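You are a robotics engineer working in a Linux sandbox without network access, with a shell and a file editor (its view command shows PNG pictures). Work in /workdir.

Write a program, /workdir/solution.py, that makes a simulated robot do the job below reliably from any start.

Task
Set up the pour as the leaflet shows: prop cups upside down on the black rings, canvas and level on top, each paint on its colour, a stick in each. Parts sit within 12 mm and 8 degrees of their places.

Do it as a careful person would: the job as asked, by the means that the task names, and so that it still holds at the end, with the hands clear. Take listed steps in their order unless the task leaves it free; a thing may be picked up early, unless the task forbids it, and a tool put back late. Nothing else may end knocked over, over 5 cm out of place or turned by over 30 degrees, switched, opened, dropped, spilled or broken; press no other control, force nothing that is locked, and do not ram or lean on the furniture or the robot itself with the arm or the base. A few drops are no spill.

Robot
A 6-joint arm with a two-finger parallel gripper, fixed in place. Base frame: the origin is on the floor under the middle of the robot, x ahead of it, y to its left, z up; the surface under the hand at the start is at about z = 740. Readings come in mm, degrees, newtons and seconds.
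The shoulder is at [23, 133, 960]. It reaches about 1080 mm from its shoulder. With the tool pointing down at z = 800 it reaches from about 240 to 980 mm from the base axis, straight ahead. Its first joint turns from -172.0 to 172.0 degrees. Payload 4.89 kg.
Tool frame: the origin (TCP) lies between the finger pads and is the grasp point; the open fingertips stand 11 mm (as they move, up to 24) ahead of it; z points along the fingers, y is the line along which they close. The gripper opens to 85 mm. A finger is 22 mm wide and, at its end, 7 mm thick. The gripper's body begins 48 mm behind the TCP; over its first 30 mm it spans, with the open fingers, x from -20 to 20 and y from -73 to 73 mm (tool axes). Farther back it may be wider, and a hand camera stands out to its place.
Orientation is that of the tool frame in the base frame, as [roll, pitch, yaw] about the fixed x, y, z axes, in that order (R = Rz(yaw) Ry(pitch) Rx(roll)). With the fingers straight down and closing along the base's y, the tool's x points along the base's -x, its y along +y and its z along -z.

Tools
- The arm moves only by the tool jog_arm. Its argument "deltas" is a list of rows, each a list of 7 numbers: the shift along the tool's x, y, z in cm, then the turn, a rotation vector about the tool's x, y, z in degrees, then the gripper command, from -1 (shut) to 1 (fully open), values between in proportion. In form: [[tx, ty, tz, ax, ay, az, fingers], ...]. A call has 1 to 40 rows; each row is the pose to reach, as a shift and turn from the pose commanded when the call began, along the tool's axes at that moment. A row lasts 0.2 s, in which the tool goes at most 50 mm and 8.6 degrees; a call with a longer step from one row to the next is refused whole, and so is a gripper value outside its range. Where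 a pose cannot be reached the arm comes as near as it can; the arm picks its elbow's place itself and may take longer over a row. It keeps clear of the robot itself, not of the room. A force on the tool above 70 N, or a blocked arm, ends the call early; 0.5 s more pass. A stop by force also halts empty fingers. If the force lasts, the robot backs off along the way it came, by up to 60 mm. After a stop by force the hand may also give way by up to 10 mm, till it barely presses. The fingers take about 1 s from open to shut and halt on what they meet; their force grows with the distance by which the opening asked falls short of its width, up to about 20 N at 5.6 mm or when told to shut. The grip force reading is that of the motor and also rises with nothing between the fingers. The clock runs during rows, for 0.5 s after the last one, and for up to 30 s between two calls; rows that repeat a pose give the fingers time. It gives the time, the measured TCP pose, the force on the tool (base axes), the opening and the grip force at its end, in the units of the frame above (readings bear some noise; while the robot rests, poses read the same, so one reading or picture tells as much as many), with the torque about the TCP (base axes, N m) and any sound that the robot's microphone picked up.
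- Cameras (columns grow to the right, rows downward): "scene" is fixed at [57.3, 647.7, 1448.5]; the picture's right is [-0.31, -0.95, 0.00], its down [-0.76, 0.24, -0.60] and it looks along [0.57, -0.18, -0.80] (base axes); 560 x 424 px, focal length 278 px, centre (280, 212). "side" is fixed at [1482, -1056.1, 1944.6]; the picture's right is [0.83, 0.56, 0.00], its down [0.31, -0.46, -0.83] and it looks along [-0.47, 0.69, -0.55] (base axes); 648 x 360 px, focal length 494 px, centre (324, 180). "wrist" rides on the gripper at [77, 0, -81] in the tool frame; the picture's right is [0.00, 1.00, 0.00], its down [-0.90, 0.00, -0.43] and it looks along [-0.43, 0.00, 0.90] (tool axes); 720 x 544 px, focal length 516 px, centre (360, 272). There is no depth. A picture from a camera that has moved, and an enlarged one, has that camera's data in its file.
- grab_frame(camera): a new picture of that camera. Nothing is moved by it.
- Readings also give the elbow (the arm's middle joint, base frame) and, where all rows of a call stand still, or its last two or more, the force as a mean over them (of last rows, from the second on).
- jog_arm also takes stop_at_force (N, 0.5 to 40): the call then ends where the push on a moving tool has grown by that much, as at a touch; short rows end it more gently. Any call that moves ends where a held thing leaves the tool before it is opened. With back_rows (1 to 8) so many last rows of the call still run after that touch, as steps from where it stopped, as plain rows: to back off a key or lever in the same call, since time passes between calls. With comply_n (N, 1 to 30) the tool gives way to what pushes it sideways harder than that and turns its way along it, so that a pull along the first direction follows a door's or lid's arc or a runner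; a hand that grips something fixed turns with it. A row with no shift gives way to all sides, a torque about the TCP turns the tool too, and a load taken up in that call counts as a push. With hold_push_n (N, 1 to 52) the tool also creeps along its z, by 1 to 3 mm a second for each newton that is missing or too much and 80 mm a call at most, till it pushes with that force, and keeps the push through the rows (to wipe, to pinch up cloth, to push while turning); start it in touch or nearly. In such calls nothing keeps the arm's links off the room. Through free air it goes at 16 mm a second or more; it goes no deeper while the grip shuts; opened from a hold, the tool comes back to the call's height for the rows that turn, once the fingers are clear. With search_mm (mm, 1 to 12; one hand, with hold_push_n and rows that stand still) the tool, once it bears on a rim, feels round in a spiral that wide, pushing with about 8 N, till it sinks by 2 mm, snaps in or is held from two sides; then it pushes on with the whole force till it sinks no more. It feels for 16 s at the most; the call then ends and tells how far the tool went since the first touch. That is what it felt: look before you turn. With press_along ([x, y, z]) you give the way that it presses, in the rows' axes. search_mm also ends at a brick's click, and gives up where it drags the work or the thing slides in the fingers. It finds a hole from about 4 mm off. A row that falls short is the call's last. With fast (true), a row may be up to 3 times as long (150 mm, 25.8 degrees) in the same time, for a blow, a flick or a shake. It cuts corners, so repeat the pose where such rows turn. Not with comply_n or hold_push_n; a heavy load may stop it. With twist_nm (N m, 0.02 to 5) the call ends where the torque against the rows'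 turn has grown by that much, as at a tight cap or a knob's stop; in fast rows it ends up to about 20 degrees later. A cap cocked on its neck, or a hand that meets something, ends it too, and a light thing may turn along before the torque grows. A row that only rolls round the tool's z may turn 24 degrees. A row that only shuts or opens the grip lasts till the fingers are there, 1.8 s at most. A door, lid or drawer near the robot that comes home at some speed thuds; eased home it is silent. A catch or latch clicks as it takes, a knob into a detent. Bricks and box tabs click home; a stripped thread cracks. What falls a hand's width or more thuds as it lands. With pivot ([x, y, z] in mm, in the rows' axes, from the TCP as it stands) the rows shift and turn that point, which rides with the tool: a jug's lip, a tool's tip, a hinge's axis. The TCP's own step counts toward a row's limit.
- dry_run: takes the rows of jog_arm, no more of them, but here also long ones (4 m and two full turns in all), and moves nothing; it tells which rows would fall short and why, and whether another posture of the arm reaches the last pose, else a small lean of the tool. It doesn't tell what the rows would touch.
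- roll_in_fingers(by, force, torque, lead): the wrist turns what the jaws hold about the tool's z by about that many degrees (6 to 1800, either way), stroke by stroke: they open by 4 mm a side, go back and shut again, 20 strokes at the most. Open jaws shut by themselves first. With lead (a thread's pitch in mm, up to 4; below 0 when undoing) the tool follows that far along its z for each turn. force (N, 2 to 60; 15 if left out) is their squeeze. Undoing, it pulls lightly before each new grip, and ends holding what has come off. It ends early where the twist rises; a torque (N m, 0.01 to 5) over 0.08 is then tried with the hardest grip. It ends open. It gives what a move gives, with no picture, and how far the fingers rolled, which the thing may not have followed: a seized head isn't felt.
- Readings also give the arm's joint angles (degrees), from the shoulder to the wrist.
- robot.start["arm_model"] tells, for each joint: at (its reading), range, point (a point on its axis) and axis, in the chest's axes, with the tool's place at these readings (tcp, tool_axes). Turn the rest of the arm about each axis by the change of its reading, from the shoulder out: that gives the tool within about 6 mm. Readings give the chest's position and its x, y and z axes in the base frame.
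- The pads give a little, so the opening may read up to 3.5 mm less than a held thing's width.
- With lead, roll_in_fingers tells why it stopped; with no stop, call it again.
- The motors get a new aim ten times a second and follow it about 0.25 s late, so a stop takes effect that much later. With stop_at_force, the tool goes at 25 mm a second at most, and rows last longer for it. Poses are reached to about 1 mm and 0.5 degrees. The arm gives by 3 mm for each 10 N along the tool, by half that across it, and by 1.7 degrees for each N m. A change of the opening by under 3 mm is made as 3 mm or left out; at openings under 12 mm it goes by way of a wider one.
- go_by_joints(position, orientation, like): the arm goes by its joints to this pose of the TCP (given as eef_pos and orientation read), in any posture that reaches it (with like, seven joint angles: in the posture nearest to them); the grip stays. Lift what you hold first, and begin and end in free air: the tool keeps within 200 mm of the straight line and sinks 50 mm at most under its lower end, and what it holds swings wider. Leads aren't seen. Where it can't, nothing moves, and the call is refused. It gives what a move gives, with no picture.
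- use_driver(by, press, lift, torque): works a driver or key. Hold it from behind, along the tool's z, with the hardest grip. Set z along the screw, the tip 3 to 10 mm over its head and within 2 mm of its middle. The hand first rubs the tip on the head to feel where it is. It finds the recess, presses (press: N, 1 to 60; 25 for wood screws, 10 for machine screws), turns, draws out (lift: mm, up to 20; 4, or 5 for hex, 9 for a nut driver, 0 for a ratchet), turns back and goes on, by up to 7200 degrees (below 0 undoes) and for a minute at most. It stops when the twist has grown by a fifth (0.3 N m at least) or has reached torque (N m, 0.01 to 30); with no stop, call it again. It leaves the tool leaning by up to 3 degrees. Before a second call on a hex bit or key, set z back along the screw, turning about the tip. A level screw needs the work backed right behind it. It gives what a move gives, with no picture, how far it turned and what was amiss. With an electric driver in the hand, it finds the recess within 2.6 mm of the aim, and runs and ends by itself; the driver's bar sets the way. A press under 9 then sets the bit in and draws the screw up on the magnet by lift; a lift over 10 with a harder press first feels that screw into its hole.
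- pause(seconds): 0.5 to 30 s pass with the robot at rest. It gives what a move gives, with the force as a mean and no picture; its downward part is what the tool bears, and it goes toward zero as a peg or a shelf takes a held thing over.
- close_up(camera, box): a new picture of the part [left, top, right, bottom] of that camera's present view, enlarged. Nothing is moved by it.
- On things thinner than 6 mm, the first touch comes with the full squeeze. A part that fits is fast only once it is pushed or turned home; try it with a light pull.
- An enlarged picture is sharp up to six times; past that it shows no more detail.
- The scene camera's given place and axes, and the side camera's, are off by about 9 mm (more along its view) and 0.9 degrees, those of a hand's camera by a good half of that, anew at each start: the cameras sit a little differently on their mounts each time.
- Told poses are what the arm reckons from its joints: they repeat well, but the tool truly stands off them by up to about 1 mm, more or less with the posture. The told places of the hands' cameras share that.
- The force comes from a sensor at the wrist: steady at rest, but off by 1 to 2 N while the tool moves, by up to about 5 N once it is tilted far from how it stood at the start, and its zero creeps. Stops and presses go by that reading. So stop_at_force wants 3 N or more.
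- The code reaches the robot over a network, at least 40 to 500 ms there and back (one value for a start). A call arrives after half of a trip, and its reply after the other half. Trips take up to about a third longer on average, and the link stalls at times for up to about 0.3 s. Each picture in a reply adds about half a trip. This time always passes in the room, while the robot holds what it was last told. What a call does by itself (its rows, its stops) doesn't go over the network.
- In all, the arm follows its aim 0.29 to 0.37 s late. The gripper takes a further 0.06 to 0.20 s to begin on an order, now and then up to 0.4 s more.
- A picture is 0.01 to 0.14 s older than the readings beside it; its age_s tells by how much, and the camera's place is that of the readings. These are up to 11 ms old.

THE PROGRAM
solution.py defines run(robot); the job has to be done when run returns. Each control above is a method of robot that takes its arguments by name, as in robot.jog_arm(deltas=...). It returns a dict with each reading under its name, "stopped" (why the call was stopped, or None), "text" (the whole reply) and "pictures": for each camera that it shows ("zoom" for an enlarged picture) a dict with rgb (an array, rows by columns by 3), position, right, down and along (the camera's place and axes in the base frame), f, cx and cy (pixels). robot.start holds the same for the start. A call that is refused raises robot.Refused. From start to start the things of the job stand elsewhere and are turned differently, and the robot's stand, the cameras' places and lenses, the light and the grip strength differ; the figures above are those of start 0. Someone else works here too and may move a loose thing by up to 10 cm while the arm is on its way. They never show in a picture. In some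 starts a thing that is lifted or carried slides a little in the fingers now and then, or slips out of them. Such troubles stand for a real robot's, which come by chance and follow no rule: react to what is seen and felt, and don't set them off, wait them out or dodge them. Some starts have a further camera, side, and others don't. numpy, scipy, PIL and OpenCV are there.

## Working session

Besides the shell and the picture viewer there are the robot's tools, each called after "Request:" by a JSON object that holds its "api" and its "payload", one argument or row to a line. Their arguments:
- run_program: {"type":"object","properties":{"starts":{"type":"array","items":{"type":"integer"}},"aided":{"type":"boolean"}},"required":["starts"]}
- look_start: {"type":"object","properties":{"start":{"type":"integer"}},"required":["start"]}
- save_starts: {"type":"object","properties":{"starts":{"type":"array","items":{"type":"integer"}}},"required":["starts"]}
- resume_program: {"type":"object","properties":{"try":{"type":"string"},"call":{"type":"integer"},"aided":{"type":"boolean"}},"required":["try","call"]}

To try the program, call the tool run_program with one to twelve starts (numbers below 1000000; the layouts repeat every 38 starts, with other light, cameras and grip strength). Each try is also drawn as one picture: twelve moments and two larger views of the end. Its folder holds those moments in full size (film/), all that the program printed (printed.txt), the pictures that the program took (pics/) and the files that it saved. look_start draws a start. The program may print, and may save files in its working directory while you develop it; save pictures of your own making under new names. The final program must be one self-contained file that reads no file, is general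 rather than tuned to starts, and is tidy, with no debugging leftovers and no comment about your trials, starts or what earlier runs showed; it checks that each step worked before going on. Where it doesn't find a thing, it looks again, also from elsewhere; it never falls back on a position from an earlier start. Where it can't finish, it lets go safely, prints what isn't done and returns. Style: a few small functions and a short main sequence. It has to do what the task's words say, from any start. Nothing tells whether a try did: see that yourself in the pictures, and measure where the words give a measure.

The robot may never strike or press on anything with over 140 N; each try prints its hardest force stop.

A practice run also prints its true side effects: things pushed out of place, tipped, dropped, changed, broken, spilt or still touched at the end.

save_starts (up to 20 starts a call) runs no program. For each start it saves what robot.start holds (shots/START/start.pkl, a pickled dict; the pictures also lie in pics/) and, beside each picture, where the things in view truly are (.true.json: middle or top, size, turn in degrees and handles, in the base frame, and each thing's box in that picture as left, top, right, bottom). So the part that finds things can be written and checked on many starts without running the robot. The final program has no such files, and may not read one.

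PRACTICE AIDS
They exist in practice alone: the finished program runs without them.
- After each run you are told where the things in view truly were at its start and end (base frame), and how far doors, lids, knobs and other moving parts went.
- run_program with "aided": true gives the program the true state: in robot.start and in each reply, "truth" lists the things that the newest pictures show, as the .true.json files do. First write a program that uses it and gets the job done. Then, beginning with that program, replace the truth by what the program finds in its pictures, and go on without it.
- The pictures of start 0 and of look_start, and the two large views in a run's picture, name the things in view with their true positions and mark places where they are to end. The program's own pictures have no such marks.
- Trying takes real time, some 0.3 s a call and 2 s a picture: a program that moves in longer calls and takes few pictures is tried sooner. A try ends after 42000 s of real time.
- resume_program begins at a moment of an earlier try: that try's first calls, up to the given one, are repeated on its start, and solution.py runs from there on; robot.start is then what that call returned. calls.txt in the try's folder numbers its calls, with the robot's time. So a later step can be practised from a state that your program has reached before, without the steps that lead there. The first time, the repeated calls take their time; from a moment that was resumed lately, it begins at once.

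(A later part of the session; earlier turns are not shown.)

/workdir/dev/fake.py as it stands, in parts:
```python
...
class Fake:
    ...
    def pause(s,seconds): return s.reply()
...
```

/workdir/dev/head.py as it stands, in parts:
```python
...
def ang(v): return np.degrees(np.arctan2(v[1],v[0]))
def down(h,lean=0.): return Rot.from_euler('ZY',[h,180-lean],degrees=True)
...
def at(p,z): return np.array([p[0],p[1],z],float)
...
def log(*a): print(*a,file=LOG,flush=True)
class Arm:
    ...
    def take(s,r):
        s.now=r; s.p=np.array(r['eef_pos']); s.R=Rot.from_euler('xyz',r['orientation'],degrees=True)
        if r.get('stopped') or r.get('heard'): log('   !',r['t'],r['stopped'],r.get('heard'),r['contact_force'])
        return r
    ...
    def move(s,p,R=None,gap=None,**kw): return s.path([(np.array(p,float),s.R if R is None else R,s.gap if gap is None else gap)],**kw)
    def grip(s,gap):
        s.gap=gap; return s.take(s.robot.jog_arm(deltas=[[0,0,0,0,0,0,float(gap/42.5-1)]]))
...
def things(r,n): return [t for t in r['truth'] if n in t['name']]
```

```bash
cd /workdir; cat dev/head.py > solution.py; cat >> solution.py <<'E'
def run(robot):
    a=Arm(robot); S=robot.start
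    P=sorted(things(S,'prop'),key=lambda t:np.hypot(*t['centre'][:2]))
    C=sorted(things(S,'banded'),key=lambda t:np.hypot(*t['centre'][:2]))
    for t,Z,asks in ((P[0],(770,776),(48,46.5,45)),(P[1],(781,787),(47,45.5,44)),(P[2],(793,799),(44,42.5,41)),(C[0],(790,797),(54,52,50,48))):
        p=np.array(t['centre']); h=ang(p)
        a.move(at(a.p,900)); a.move(at(p,900),down(h),68); a.move(at(p,830))
        p=min((np.array(x['centre']) for x in robot.grab_frame(camera='wrist')['truth']),key=lambda x:np.linalg.norm(x-p),default=p)
        for z in Z:
            for ask in asks:
                a.move(at(p,z),step=10); a.grip(ask); tr=[]
                for k in range(5): r=a.take(robot.pause(seconds=.5)); tr.append('%.1f/%.1f'%(r['finger_gap'],r['grasp_force']))
                a.move(at(p,z+12),step=6); r=a.now; tr.append('up %.1f/%.1f'%(r['finger_gap'],r['grasp_force'])); a.move(at(p,z),step=3)
                log(t['name'][:5],z,ask,*tr); a.grip(68)
E
```

```text
(no output)
```

Request:
{"api": "run_program", "payload": {
  "starts": [3,8,46],
  "aided": true
}}

```text
start 3: the program ran to its end; ended at 382 s after 276 calls; force stops 0; side effects: none; picture: runs/020_start3/film.png
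truly, at the start (base frame, mm): marked pouring tray middle [467.0, 388.0, 746.0], turned -50.0 degrees; empty prop cup middle [345.0, 661.0, 768.0], turned -64.0 degrees; empty prop cup middle [249.0, 764.0, 768.0], turned -64.0 degrees; empty prop cup middle [435.0, 695.0, 768.0], turned -36.0 degrees; empty prop cup middle [383.0, 774.0, 768.0], turned -31.0 degrees; oblong blank canvas middle [199.0, 593.0, 788.0], turned -53.0 degrees; pocket level middle [738.0, 384.0, 754.0], turned 114.0 degrees; pink banded cup middle [690.0, 64.0, 768.0], turned 175.0 degrees; short stir stick middle [763.0, 273.0, 803.0], turned -43.0 degrees; blue banded cup middle [799.0, 89.0, 768.0], turned 119.0 degrees; short stir stick middle [792.0, 246.0, 803.0], turned -43.0 degrees; purple banded cup middle [694.0, 206.0, 768.0], turned -97.0 degrees; short stir stick middle [819.0, 221.0, 803.0], turned 137.0 degrees; teal banded cup middle [602.0, 120.0, 768.0], turned -120.0 degrees; short stir stick middle [848.0, 194.0, 803.0], turned 137.0 degrees; stick holder middle [806.0, 234.0, 758.0], turned -43.0 degrees
truly, at the end (base frame, mm):

start 8: the program ran to its end; ended at 409 s after 276 calls; force stops 0; side effects: none; picture: runs/020_start8/film.png
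truly, at the start (base frame, mm): marked pouring tray middle [379.0, 405.0, 746.0], turned -49.0 degrees; empty prop cup middle [245.0, 689.0, 768.0], turned -63.0 degrees; empty prop cup middle [152.0, 770.0, 768.0], turned -48.0 degrees; empty prop cup middle [360.0, 738.0, 768.0], turned -43.0 degrees; empty prop cup middle [295.0, 816.0, 768.0], turned -75.0 degrees; oblong blank canvas middle [128.0, 575.0, 788.0], turned -68.0 degrees; pocket level middle [456.0, 650.0, 754.0], turned -22.0 degrees; pink banded cup middle [672.0, 243.0, 768.0], turned 108.0 degrees; short stir stick middle [663.0, 421.0, 803.0], turned -37.0 degrees; blue banded cup middle [596.0, 131.0, 768.0], turned -1.0 degrees; short stir stick middle [695.0, 397.0, 803.0], turned -37.0 degrees; purple banded cup middle [799.0, 268.0, 768.0], turned 26.0 degrees; short stir stick middle [724.0, 375.0, 803.0], turned 143.0 degrees; teal banded cup middle [790.0, 143.0, 768.0], turned 153.0 degrees; short stir stick middle [756.0, 350.0, 803.0], turned 143.0 degrees; stick holder middle [710.0, 386.0, 758.0], turned -37.0 degrees
truly, at the end (base frame, mm):

start 46: the program ran to its end; ended at 374 s after 276 calls; force stops 0; side effects: none; picture: runs/020_start46/film.png
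truly, at the start (base frame, mm): marked pouring tray middle [379.0, 405.0, 746.0], turned -49.0 degrees; empty prop cup middle [245.0, 689.0, 768.0], turned -63.0 degrees; empty prop cup middle [152.0, 770.0, 768.0], turned -48.0 degrees; empty prop cup middle [360.0, 738.0, 768.0], turned -43.0 degrees; empty prop cup middle [295.0, 816.0, 768.0], turned -75.0 degrees; oblong blank canvas middle [128.0, 575.0, 788.0], turned -68.0 degrees; pocket level middle [456.0, 650.0, 754.0], turned -22.0 degrees; pink banded cup middle [672.0, 243.0, 768.0], turned 108.0 degrees; short stir stick middle [663.0, 421.0, 803.0], turned -37.0 degrees; blue banded cup middle [596.0, 131.0, 768.0], turned -1.0 degrees; short stir stick middle [695.0, 397.0, 803.0], turned -37.0 degrees; purple banded cup middle [799.0, 268.0, 768.0], turned 26.0 degrees; short stir stick middle [724.0, 375.0, 803.0], turned 143.0 degrees; teal banded cup middle [790.0, 143.0, 768.0], turned 153.0 degrees; short stir stick middle [756.0, 350.0, 803.0], turned 143.0 degrees; canvas rest block middle [128.0, 575.0, 760.0], turned -68.0 degrees
truly, at the end (base frame, mm): marked pouring tray middle [379.0, 405.0, 746.0], turned -49.0 degrees; empty prop cup middle [244.0, 688.0, 768.0], turned -58.0 degrees; empty prop cup middle [153.0, 771.0, 768.0], turned -50.0 degrees; empty prop cup middle [360.0, 738.0, 768.0], turned -40.0 degrees; empty prop cup middle [295.0, 816.0, 768.0], turned -75.0 degrees; oblong blank canvas middle [128.0, 575.0, 788.0], turned -68.0 degrees; pocket level middle [456.0, 650.0, 754.0], turned -22.0 degrees; pink banded cup middle [672.0, 243.0, 768.0], turned 108.0 degrees; short stir stick middle [663.0, 421.0, 803.0], turned -37.0 degrees; blue banded cup middle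 [595.0, 131.0, 768.0], turned -1.0 degrees; short stir stick middle [695.0, 397.0, 803.0], turned -37.0 degrees; purple banded cup middle [799.0, 268.0, 768.0], turned 26.0 degrees; short stir stick middle [724.0, 375.0, 803.0], turned 143.0 degrees; teal banded cup middle [790.0, 143.0, 768.0], turned 153.0 degrees; short stir stick middle [756.0, 350.0, 803.0], turned 143.0 degrees; stick holder middle [710.0, 386.0, 758.0], turned -37.0 degrees
```

```bash
cd /workdir; for s in 3 8 46; do echo == $s; sed -E 's/stopped in row [0-9]+: //; s/; the comm.* one//' runs/020_start$s/log.txt | cut -c1-110; done
```

```text
== 3
   ! 11.7 the held thing left the tool None [-0.4, 0.4, 0.9]
empty 770 48 49.2/1.6 49.2/1.7 48.8/1.3 49.2/1.4 48.8/1.5 up 48.8/1.4
empty 770 46.5 46.4/1.8 46.4/1.7 46.4/2.1 46.4/1.7 46.4/2.2 up 46.4/2.1
empty 770 45 45.6/2.7 45.6/2.4 45.6/2.6 45.6/2.5 45.6/2.6 up 45.6/2.1
empty 776 48 48.8/0.9 48.8/1.2 48.8/1.4 48.8/1.1 48.8/0.9 up 48.8/1.0
   ! 67.3 the held thing left the tool None [-0.8, 0.6, 0.1]
empty 776 46.5 47.2/1.8 46.8/2.3 46.8/2.2 46.8/2.0 46.8/2.4 up 47.2/1.9
empty 776 45 45.1/2.5 45.6/2.3 45.6/2.8 45.1/1.4 45.6/2.2 up 45.1/1.7
empty 781 47 48.0/1.3 48.0/0.6 48.0/0.9 48.0/1.0 47.5/1.1 up 47.5/1.4
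empty 781 45.5 46.0/0.8 46.0/0.9 46.0/0.8 46.0/1.7 46.0/1.1 up 46.0/2.0
empty 781 44 44.9/1.5 44.9/2.0 44.9/1.8 44.9/1.6 44.9/2.0 up 44.9/1.7
empty 787 47 47.5/0.1 47.5/0.1 47.5/0.1 47.5/0.2 47.5/0.0 up 47.5/0.1
empty 787 45.5 46.0/1.1 46.0/0.3 46.0/0.8 46.0/0.7 46.0/1.2 up 46.0/1.3
empty 787 44 44.4/1.1 44.4/1.6 44.4/1.1 44.4/1.0 44.4/1.3 up 44.4/1.1
empty 793 44 44.4/1.0 44.4/0.9 44.4/1.1 44.4/1.1 44.4/1.4 up 44.4/0.2
empty 793 42.5 42.8/0.9 42.8/1.5 42.8/1.7 42.8/0.7 42.8/0.9 up 42.8/0.8
empty 793 41 41.5/1.4 41.5/1.5 41.5/1.9 41.5/1.7 41.5/2.2 up 41.5/1.5
empty 799 44 44.4/0.0 44.4/0.1 44.4/0.1 44.4/0.0 44.4/0.1 up 44.4/0.2
empty 799 42.5 42.8/1.2 42.8/1.2 42.8/1.0 42.8/1.3 42.8/0.9 up 42.8/1.4
empty 799 41 41.2/1.1 41.2/1.4 41.2/1.2 41.2/1.6 41.2/1.3 up 41.2/0.6
teal  790 54 54.0/0.0 54.0/0.1 54.0/0.0 54.0/0.1 54.0/0.0 up 54.0/0.1
teal  790 52 52.4/0.9 52.4/1.5 52.4/0.8 52.4/0.6 52.4/0.8 up 52.4/0.5
   ! 304.6 the held thing left the tool None [-0.3, -0.1, -0.4]
teal  790 50 51.1/1.6 51.1/1.5 51.1/1.6 51.1/1.7 51.1/0.9 up 51.1/1.2
teal  790 48 49.6/3.0 49.6/2.8 49.6/3.0 49.6/2.6 49.6/3.8 up 49.2/3.3
teal  797 54 54.0/0.1 54.0/0.1 54.0/0.0 54.0/0.1 54.0/0.1 up 54.0/0.0
teal  797 52 52.4/0.7 52.4/0.8 52.4/1.2 52.4/1.2 52.4/1.0 up 52.4/1.0
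teal  797 50 50.9/1.6 50.9/1.2 50.9/1.6 50.9/1.7 50.9/2.0 up 50.9/1.9
teal  797 48 48.4/3.9 48.4/4.3 48.4/3.9 48.4/4.4 48.4/4.6 up 48.4/4.2
== 8
   ! 13.0 the held thing left the tool None [0.2, -0.5, 0.2]
empty 770 48 47.9/9.6 48.2/7.0 48.2/0.1 49.3/1.2 49.0/1.2 up 48.2/0.0
empty 770 46.5 45.7/2.1 45.7/2.3 45.7/1.9 45.7/2.4 45.7/2.4 up 45.7/2.5
empty 770 45 45.4/2.6 45.4/2.4 45.4/2.4 45.4/2.2 45.4/2.2 up 45.4/2.1
empty 776 48 48.2/0.0 48.2/0.2 48.2/0.1 48.2/0.2 48.2/0.1 up 48.2/0.1
empty 776 46.5 46.8/1.9 46.8/2.3 46.8/1.5 46.8/1.1 46.8/2.0 up 46.8/1.7
empty 776 45 45.4/1.9 45.4/1.7 45.7/2.2 45.4/2.1 45.4/2.1 up 45.7/2.5
empty 781 47 47.5/2.0 47.5/1.7 47.5/1.8 47.5/1.6 47.5/1.4 up 47.5/2.2
empty 781 45.5 45.4/1.6 45.4/1.7 45.4/1.5 45.4/1.9 45.4/1.3 up 45.4/1.5
empty 781 44 44.3/1.8 44.3/1.6 44.3/1.5 44.6/1.4 44.6/1.5 up 44.6/1.7
empty 787 47 47.5/0.1 47.5/0.0 47.5/0.1 47.5/0.0 47.5/0.1 up 47.5/0.1
empty 787 45.5 45.7/0.2 45.7/0.4 45.7/0.3 45.7/0.0 45.7/0.3 up 45.7/0.9
   ! 178.3 the held thing left the tool None [0.1, 0.1, 0.7]
empty 787 44 44.6/1.5 44.6/2.1 44.6/1.5 44.6/2.2 44.6/1.1 up 43.9/0.0
empty 793 44 44.6/0.1 44.6/0.0 44.6/0.0 44.6/0.1 44.6/0.1 up 44.6/0.1
   ! 215.4 the held thing left the tool None [-0.2, 0.7, 0.6]
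empty 793 42.5 42.1/3.0 43.6/1.5 43.6/1.2 43.6/1.2 43.6/1.1 up 43.6/1.5
empty 793 41 40.3/1.7 40.3/1.5 40.3/1.5 40.3/1.1 40.3/1.6 up 40.3/1.7
empty 799 44 44.3/0.0 44.3/0.1 44.3/0.1 44.3/0.0 44.3/0.0 up 44.3/0.1
empty 799 42.5 42.5/0.0 42.5/0.1 42.5/0.0 42.5/0.0 42.5/0.1 up 42.5/0.0
empty 799 41 42.1/1.4 42.1/1.1 42.1/1.7 42.1/1.2 42.1/1.4 up 42.1/1.4
blue  790 54 54.0/0.7 54.0/1.0 54.0/0.6 54.0/0.1 54.0/1.0 up 54.0/0.7
blue  790 52 52.6/1.4 52.6/1.5 52.6/1.0 52.6/1.0 52.6/1.1 up 52.6/1.3
   ! 326.2 the held thing left the tool None [0.2, 0.7, 0.2]
blue  790 50 51.1/0.9 51.1/1.4 51.1/1.8 51.1/1.4 51.1/1.1 up 51.1/1.6
blue  790 48 49.3/3.4 49.3/3.4 49.3/3.0 49.3/3.4 49.3/3.6 up 49.3/2.6
blue  797 54 54.0/0.0 54.0/0.0 54.0/0.1 54.0/0.0 54.0/0.0 up 54.0/0.2
blue  797 52 52.6/1.0 52.6/1.1 52.6/0.3 52.6/0.9 52.6/1.4 up 52.6/0.9
blue  797 50 50.0/2.4 50.0/2.5 50.0/2.5 50.0/2.4 50.0/3.0 up 50.0/1.8
blue  797 48 47.5/5.8 47.5/5.6 47.5/5.9 47.5/5.5 47.5/6.2 up 47.2/6.2
== 46
empty 770 48 47.2/2.3 47.2/1.5 47.2/1.2 47.2/1.3 47.2/1.1 up 47.2/2.4
   ! 24.1 the held thing left the tool None [0.2, -0.6, 0.2]
empty 770 46.5 47.2/7.7 47.2/5.8 46.1/2.3 46.1/2.0 46.1/1.5 up 46.1/1.9
empty 770 45 43.2/4.6 43.2/4.4 43.2/3.5 43.2/3.9 43.2/4.1 up 43.2/4.5
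empty 776 48 48.3/1.3 48.3/1.4 48.3/1.3 48.3/1.4 48.3/1.2 up 48.3/1.5
empty 776 46.5 46.7/1.2 46.7/1.0 46.7/1.7 46.7/1.6 46.7/1.8 up 46.7/1.4
empty 776 45 45.6/2.0 45.6/1.7 45.6/1.1 45.6/1.7 45.6/1.7 up 45.6/1.7
empty 781 47 47.7/0.9 47.7/0.6 47.7/1.3 47.7/0.9 47.7/0.7 up 47.7/0.5
empty 781 45.5 44.8/1.3 44.8/1.4 44.8/1.6 44.8/2.1 44.8/1.7 up 44.8/0.7
empty 781 44 44.5/1.4 44.5/1.4 44.5/1.6 44.5/1.9 44.5/1.4 up 44.5/1.6
empty 787 47 47.2/0.0 47.2/0.0 47.2/0.1 47.2/0.1 47.2/0.1 up 47.2/0.1
empty 787 45.5 45.6/0.8 45.6/1.1 45.6/1.1 45.6/1.3 45.6/1.9 up 45.6/1.0
   ! 169.4 the held thing left the tool None [0.5, -0.6, 0.9]
empty 787 44 44.8/1.9 44.5/1.8 44.5/1.8 44.8/1.6 44.5/1.8 up 44.5/2.2
empty 793 44 44.5/1.5 44.5/1.5 44.5/1.4 44.5/1.0 44.5/1.7 up 44.5/1.2
empty 793 42.5 42.9/1.3 42.9/1.5 42.9/1.5 42.9/1.4 42.9/1.5 up 42.9/1.7
empty 793 41 41.3/1.2 41.3/1.9 41.3/1.2 41.3/1.5 41.3/1.7 up 41.3/1.5
empty 799 44 44.5/0.1 44.5/0.1 44.5/0.0 44.5/0.0 44.5/0.0 up 44.5/0.2
empty 799 42.5 42.9/1.6 42.9/1.2 42.9/1.3 42.9/1.0 42.9/1.6 up 42.9/1.1
   ! 247.3 the held thing left the tool None [0.8, 0.0, 0.4]
empty 799 41 41.3/1.6 41.3/1.1 41.3/2.0 41.3/1.3 41.3/1.9 up 41.3/0.6
blue  790 54 54.4/0.3 54.4/0.3 54.4/0.3 54.4/0.3 54.4/0.4 up 54.4/0.3
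   ! 283.3 the held thing left the tool None [-0.4, -0.3, 0.7]
blue  790 52 52.5/1.2 52.5/0.6 52.5/1.4 52.5/1.0 52.5/1.3 up 52.5/0.5
   ! 297.0 the held thing left the tool None [0.4, -0.5, 0.3]
blue  790 50 51.2/1.8 51.2/1.9 51.2/2.1 51.2/1.8 51.2/1.3 up 51.2/1.6
blue  790 48 49.6/3.6 49.6/2.8 49.6/3.7 49.6/3.5 49.6/3.6 up 49.6/3.1
blue  797 54 54.4/0.7 54.4/0.7 54.4/0.3 54.4/1.0 54.4/0.8 up 54.4/0.3
   ! 336.6 the held thing left the tool None [0.4, -0.3, 1.6]
blue  797 52 52.5/1.0 52.5/0.8 52.5/0.6 52.5/1.2 52.5/1.1 up 52.5/1.2
blue  797 50 49.3/4.3 49.3/4.7 49.3/4.4 49.3/4.4 49.3/4.1 up 48.8/4.2
   ! 363.5 the held thing left the tool None [-0.1, 0.3, 1.2]
blue  797 48 49.3/2.6 49.3/2.9 49.3/3.0 49.3/2.9 49.3/3.4 up 49.3/2.6
```

```bash
cd /workdir && ls && ls dev && wc -l dev/main.py && sed -n 1,330p dev/main.py
```

```text
dev
pics
runs
shots
solution.py
start0
base.py
common.py
data.py
ev.py
fake.py
fakeall.sh
head.py
kin2.py
kin3.py
kin_test.py
leaf.png
leaf2.png
m_scene_0.png
m_scene_12.png
m_scene_24.png
m_scene_36.png
m_wrist_0.png
m_wrist_12.png
m_wrist_24.png
m_wrist_36.png
main.py
montage.py
mounts.pkl
proto.py
proto2.py
see.py
see0.py
shots.py
stats.py
t.png
t1.py
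t2.py
t3.py
t4.py
t5.py
tile.py
848 dev/main.py
"""Sets up the pour: props, canvas, level, paints and sticks, found and checked with the wrist camera.

Lengths are in mm and angles in degrees. A thing's pose is (x, y, z of its underside, yaw).
"""
from dataclasses import dataclass
from functools import cache
from itertools import product

import cv2
import numpy as np
from scipy.optimize import least_squares, linear_sum_assignment
from scipy.spatial.transform import Rotation

X, Y, UP = np.eye(3)
TABLE, TRAY_FLOOR, BLOCK_TOP, PROP_TOP, CANVAS_TOP = 740, 744, 780, 800, 817
RINGS = np.array([(-1.5, -57, 0), (-1.5, 57, 0), (-167.5, 57, 0), (-167.5, -57, 0)])
SPOTS = np.array([(85.5, -52, 0), (165.5, -52, 0), (85.5, 52, 0), (165.5, 52, 0)])
SLOTS = np.array([(-59, 0, 6), (-19.7, 0, 6), (19.7, 0, 6), (59, 0, 6)])
OPEN, HOVER, TRIES = 85, 830, 4
HAND_DOWN = np.array([45., -3, 0, 96, 93, 90, -10])
HAND_LEVEL = np.array([42., -8, 0, 124, 17, -80, -90])


class Unfinished(Exception):
    """A step that could not be done."""


# ---------------------------------------------------------------- geometry

def unit(angle):
    angle = np.radians(angle)
    return np.stack([np.cos(angle), np.sin(angle), np.zeros_like(angle)], -1)


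def bearing(v):
    return np.degrees(np.arctan2(v[1], v[0]))


def wrap(angle, period=360):
    return (angle + period / 2) % period - period / 2


def at(p, z):
    return np.array([p[0], p[1], z], float)


def apart(p, q):
    return np.hypot(p[0] - q[0], p[1] - q[1])


def placed(points, poses):
    """Points of a thing's own frame in the base frame, for one pose or many."""
    x, y, z, yaw = np.moveaxis(np.asarray(poses, float)[..., None], -2, 0)
    c, s = np.cos(np.radians(yaw)), np.sin(np.radians(yaw))
    u, v, w = np.transpose(points)
    return np.stack([x + c * u - s * v, y + s * u + c * v, z + w], -1)


def riding(pose, place):
    """The pose of something that stands at this place on a thing."""
    return np.r_[placed([place], pose)[0], pose[3]]


def within(points, pose, half_length, half_width, margin=0):
    offset = np.asarray(points)[..., :2] - pose[:2]
    u, v = abs(offset @ unit(pose[3])[:2]) - half_length, abs(offset @ unit(pose[3] + 90)[:2]) - half_width
    return np.hypot(np.maximum(u, 0), np.maximum(v, 0)) <= margin


def along(corners, count):
    """Evenly spaced points on a polyline."""
    corners = np.asarray(corners, float)
    run = np.r_[0, np.cumsum(np.linalg.norm(np.diff(corners, axis=0), axis=1))]
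    return np.stack([np.interp(np.linspace(0, run[-1], count), run, c) for c in corners.T], -1)


def down(heading, lean=0):
    """Fingers down and leaning toward the heading, which is also the way the camera looks."""
    return Rotation.from_euler('ZY', [heading, 180 - lean], degrees=True)


def fingertip(gap):
    return 24.3 - .95 * (57 - np.sqrt(57 ** 2 - (gap / 2 - 5) ** 2))


def hand_shape(gap):
    """Points on the fingers, the body and the camera, in the tool frame."""
    tip, y = fingertip(gap), gap / 2
    pad = along([(y, tip), (y + 8, tip), (y + 13, tip - 8), (y + 14, tip - 34)], 6)
    knuckle = along([(y + 14, tip - 34), (y + 31, tip - 45), (64 + gap / 9, tip - 97)], 6)
    body = along([(-53, -120), (-53, -85), (-19, -85), (-19, -48), (19, -48), (19, -100), (65, -92), (87, -82), (99, -102)], 28)
    return np.array([(x * w, s * y, z) for w, side in ((11, pad), (19, knuckle)) for y, z in side
                     for x in (-1, 0, 1) for s in (-1, 1)]
                    + [(x, y, z) for x, z in body for y in (-16, 0, 16)] + list(circle(42, -100)[0]))


# ---------------------------------------------------------------- seeing

WHITE, DARK, WARM, YELLOW, GREEN, VIVID = range(6)


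def ramp(value, zero, one):
    return np.clip((value - zero) / (one - zero), 0, 1)


class View:
    """A wrist picture as maps of colour features, with the fingers blanked out."""

    def __init__(self, picture, gap, mount):
        self.picture, self.centre = picture, np.array([picture['cx'], picture['cy']])
        self.set_mount(mount)
        rgb = cv2.GaussianBlur(picture['rgb'].astype(np.float32), (0, 0), .8)
        grey = rgb[(rgb.min(2) > np.maximum(.75 * rgb.max(2), 30)) & (rgb.max(2) < 245)]
        rgb /= np.median(grey / grey.mean(1, keepdims=True), 0)
        hue, low, high = cv2.cvtColor(rgb, cv2.COLOR_RGB2HSV)[..., 0], rgb.min(2), rgb.max(2)
        strength, light = (high - low) / (high + 12), np.log(low + 12)
        colours = [ramp(abs(wrap(hue - middle)), spread + 8, spread) * ramp(strength, least, least + .35)
                   for middle, spread, least in ((36, 14, .08), (47, 4, .35), (90, 25, .12), (265, 85, .15))]
        self.maps = np.stack([light / .25, -light / .3, *colours, *unit(hue).T[:2].transpose(0, 2, 1) * (high - low)])
        row, column = np.indices(hue.shape)
        outward = abs(column - self.centre[0]) - 1.55 * gap
        self.maps[:, (row > 335) & (outward > 35 + .4 * np.maximum(row - 440, 0)) & (outward < row - 230)] = np.nan
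        self.maps[:, [0, -1]] = self.maps[:, :, [0, -1]] = np.nan

    def set_mount(self, mount):
        """Corrects the told camera pose by a shift and a turn in the camera's own axes."""
        axes = np.array([self.picture[name] for name in ('right', 'down', 'along')])
        self.eye = self.picture['position'] + mount[:3] @ axes
        self.axes = Rotation.from_rotvec(mount[3:], degrees=True).as_matrix() @ axes

    def pixel(self, points):
        local = (points - self.eye) @ self.axes.T
        return self.centre + self.picture['f'] * local[..., :2] / np.maximum(local[..., 2:], 1)

    def sample(self, points, feature):
        pixel = np.clip(self.pixel(points), 0, np.array(self.maps.shape[:0:-1]) - 1).astype(int)
        return self.maps[feature, pixel[..., 1], pixel[..., 0]]

    def shows(self, points):
        return np.isfinite(self.sample(points, WHITE))


def edge(points, outward, feature, facing=UP, width=0):
    """Probes on an outline where a feature drops outward; with a width, on a drawn line."""
    return np.column_stack([*np.broadcast_arrays(points, outward, facing), np.full((len(points), 2), (feature, width))])


def circle(radius, z, count=24):
    outward = unit(np.arange(count) * 360 / count)
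    return outward * radius + UP * z, outward


def oblong(half_length, half_width, z, count=8):
    t, one = (np.arange(count) * 2 + 1) / count - 1, np.ones(count)
    half = np.r_[np.c_[t, one, one], np.c_[one, t, one]] * (half_length, half_width, z)
    return np.r_[half, half * (-1, -1, 1)], np.repeat([Y, X, -Y, -X], count, 0)


def box_outline(top, bottom, feature):
    """The far edges of a box's top and the near edges of its bottom."""
    return np.r_[edge(*top, feature, -top[1]), edge(*bottom, feature, bottom[1])]


def band_edge(radius, z, sense, taper, feature):
    points, outward = circle(radius, z)
    return edge(points, sense * (UP + taper * outward), feature, outward - taper * UP)


def stick_outline(foot, axis, bare=70):
    line = foot + axis * np.linspace(bare, 106, 6)[:, None]
    end = foot + axis * 114 + X * np.linspace(-1.5, 1.5, 4)[:, None]
    return np.r_[edge(line + 5 * X, X, WARM), edge(line - 5 * X, -X, WARM), edge(end, axis, WARM)]


def paint_outline():
    (surface, outward), (mouth, _) = circle(23.7, 42.5), circle(26, 56)
    return np.r_[edge(surface, outward + UP, DARK, .15 * UP - outward), edge(mouth, outward, DARK, outward),
                 band_edge(26, 44.8, 1, .15, VIVID), edge(*circle(29, 55, 12), WHITE)]


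def leaflet_outline():
    slope, t = np.array([0, .34, .94]), np.linspace(0, 1, 12)[:, None]
    sides = [edge(side * 210 - 96 * Y + slope * t * 150, side, WHITE, np.cross(X, slope)) for side in (X, -X)]
    return np.vstack([edge(X * (400 * t - 200) - 96 * Y, -slope, WHITE, np.cross(X, slope)), *sides])


def shifted(outline, places):
    return np.vstack([outline + np.r_[place, np.zeros(8)] for place in places])


def match(outline, views, poses, blur):
    """How well the views show the outline at each pose, from 0 to 1."""
    points, outward, facing, feature, width = np.split(outline, [3, 6, 9, 10], 1)
    inner, outer = placed(points - outward * blur * (width == 0), poses), placed(points + outward * (blur + width), poses)
    facing, feature = placed(facing, poses * (0, 0, 0, 1)), feature.ravel().astype(int)
    total, count = 0, len(outline) / 4
    for view in views:
        drop = np.clip(view.sample(inner, feature) - view.sample(outer, feature), -1, 1)
        seen = np.isfinite(drop) & (np.einsum('...k,...k', facing, view.eye - inner) > 0)
        total, count = total + np.where(seen, drop, 0).sum(-1), count + seen.sum(-1)
    return total / count


@dataclass(eq=False)
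class Kind:
    """A sort of thing: its looks, its bulk as (half length, half width, rounding, height), and its grip."""
    outline: np.ndarray
    solids: tuple = ()
    symmetry: int = 0
    grid: float = 6
    grip_height: float = 0
    entry_gap: float = 0
    grip_gap: float = 0

    def refine(self, views, pose, blur):
        size, steps = np.hypot(*self.outline[:, :2].T).max(), np.linspace(-1, 1, 5)
        nearby = np.stack(np.meshgrid(steps, steps, 0, steps * 57 / size if self.symmetry else 0), -1).reshape(-1, 4)
        while blur > .5:
            scores = match(self.outline, views, pose + nearby * blur, max(blur, 1.2))
            pose = pose + np.average(nearby, 0, np.exp(150 * (scores - scores.max()))) * blur
            blur *= .65
        return pose, match(self.outline, views, pose, 2)

    def search(self, views, centre, radius, keep=6, allowed=lambda places: True):
        """The best (pose, score) pairs around a point, best first."""
        size, steps = np.hypot(*self.outline[:, :2].T).max(), np.arange(-radius, radius + 1, self.grid)
        places = np.stack(np.meshgrid(steps, steps, 0), -1).reshape(-1, 3)
        places = places[(np.hypot(*places[:, :2].T) <= radius) & allowed(places + centre[:3])] + centre[:3]
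        yaws = np.arange(0, self.symmetry, 75 * self.grid / size) if self.symmetry else [np.r_[centre, 0][3]]
        sparse = self.outline[::max(1, len(self.outline) // 24)]
        scores = np.array([match(sparse, views, np.c_[places, np.full(len(places), yaw)], .8 * self.grid) for yaw in yaws])
        best, found = scores.max(0), []
        for _ in range(keep if len(places) else 0):
            i = best.argmax()
            found.append(self.refine(views, np.r_[places[i], yaws[scores[:, i].argmax()]], self.grid))
            best[apart(places.T, places[i]) < 3 * self.grid] = -1
        return sorted(found, key=lambda pair: -pair[1])


SURE = .3
SPOT = Kind(edge(*circle(27.5, 0, 23), VIVID), grid=2)
RING = Kind(np.vstack([edge(circle(31, 0)[0], side * circle(31, 0)[1], DARK, width=2) for side in (1, -1)]), grid=2)
PALETTE = Kind(shifted(SPOT.outline[::2], SPOTS - SPOTS.mean(0)), symmetry=180, grid=12)
TRAY = Kind(np.r_[shifted(SPOT.outline[::2], SPOTS), shifted(RING.outline[::5], RINGS)], [(210, 120, 0, 8)], 360, 10)
PROP = Kind(np.r_[band_edge(20.7, 45, 1, -.15, WARM), band_edge(26, 11.2, -1, -.15, WARM)], [(0, 0, 29, 25), (0, 0, 24, 56)],
            grip_height=30, entry_gap=68, grip_gap=45.5)
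PAINT = Kind(paint_outline(), [(0, 0, 29, 56)], grip_height=50, entry_gap=68, grip_gap=48)
LEVEL = Kind(np.r_[box_outline(oblong(50, 9, 28), oblong(50, 9, 0), YELLOW), edge(*oblong(16, 5.5, 28, 5), GREEN)],
             [(50, 9, 0, 28)], 180, 8, grip_height=38, entry_gap=32)
CANVAS = Kind(box_outline(oblong(101.5, 76, 17, 11), oblong(101.5, 76, 0, 11), WHITE), [(101.5, 76, 0, 17)], 180, 14)
BLOCK = Kind(None, [(35, 68, 0, 40)])
HOLDER = Kind(box_outline(oblong(85, 13, 36), oblong(85, 25, 0), WARM), [(85, 25, 0, 6), (85, 13, 0, 36)], 180, 10)
STICK = Kind(stick_outline(0 * UP, UP), [(5, 1, 0, 114)], grid=3, grip_height=112, entry_gap=24)
STIRRER = Kind(stick_outline(2 * UP - 33 * Y, np.array([0, .59, .81]), 74), [(5, 36, 0, 96)], 360, 3)
LEAFLET = Kind(leaflet_outline(), [(210, 96 - .36 * z, 0, z + 38) for z in range(0, 265, 38)], 360, 16)


def mean_hue(views, points):
    return bearing([np.nansum([view.sample(points, channel) for view in views]) for channel in (-2, -1)])


def mark_sightings(views, tray):
    """(view, index, pixel) for each ring and spot that a view shows near its place on the tray."""
    sightings = []
    for view, (i, place) in product(views, enumerate(placed(np.r_[RINGS, SPOTS], tray))):
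        if view.shows(place + circle(34, 0)[0]).all():
            pose, score = (RING if i < len(RINGS) else SPOT).search([view], place, 24, 1)[0]
            if score > .55:
                sightings.append((view, i, view.pixel(pose[:3])))
    return sightings


def calibrate(views, tray):
    """The camera's mounting error and the tray's pose, from the marks as seen from several sides."""
    sightings = mark_sightings(views, tray)
    if len(sightings) < 12:
        raise Unfinished("the tray's marks cannot be made out")

    def errors(guess):
        for view in views:
            view.set_mount(guess[:6])
        marks = placed(np.r_[RINGS, SPOTS], np.insert(guess[6:], 2, TRAY_FLOOR))
        return np.concatenate([view.pixel(marks[i]) - pixel for view, i, pixel in sightings]
                              + [guess[:6] / (20, 20, 30, 2, 2, 2)])

    best = least_squares(errors, np.r_[np.zeros(6), np.delete(tray, 2)], loss='soft_l1', f_scale=.5).x
    return best[:6], np.insert(best[6:], 2, TRAY_FLOOR)


# ---------------------------------------------------------------- moving

class Arm:
    """Moves in the base frame, and knows what it can reach."""

    def __init__(self, robot):
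        self.robot, self.gap = robot, OPEN
        self.model = {name: np.array(value) for name, value in robot.start['arm_model'].items()}
        self.note(robot.start)

    def note(self, reply):
        self.reply, self.p = reply, np.array(reply['eef_pos'])
        self.R = Rotation.from_euler('xyz', reply['orientation'], degrees=True)

    def forward(self, joints):
        """The tool's position and axes at these joint angles, and each joint's point and axis."""
        model, turn, shift, points, axes = self.model, np.eye(3), np.array(self.robot.start['chest position']), [], []
        turns = Rotation.from_rotvec(model['axis'] * (joints - model['at'])[:, None], degrees=True).as_matrix()
        for point, axis, own in zip(model['point'], model['axis'], turns):
            points.append(turn @ point + shift)
            axes.append(turn @ axis)
            turn = turn @ own
            shift = points[-1] - turn @ point
        return turn @ model['tcp'] + shift, turn @ model['tool_axes'].T, np.array(points), np.array(axes)

    def reaches(self, p, R, like=HAND_DOWN):
        """Whether the pose is within the joints' ranges, with room to spare, in that kind of posture."""
        joints = np.r_[bearing(p) - 12, like[1:]]
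        if like is HAND_DOWN:
            joints[6] = wrap(joints[0] + 90 - bearing(R.apply(Y)))
        for _ in range(30):
            tcp, turn, points, axes = self.forward(joints)
            error = np.r_[(p - tcp) / 300, Rotation.from_matrix(R.as_matrix() @ turn.T).as_rotvec()]
            if abs(error).max() < 2e-3:
                spare = np.minimum(joints - self.model['range'][:, 0], self.model['range'][:, 1] - joints)
                return (spare >= (5, 5, 0, 3, 5, 12, 8)).all() and joints[3] > 10
            jacobian = np.r_[np.cross(axes, tcp - points).T / 300, axes.T]
            change = np.degrees(jacobian.T @ np.linalg.solve(jacobian @ jacobian.T + 1e-3 * np.eye(6), error))
            joints += change * min(1, 25 / abs(change).max())
        return False
```

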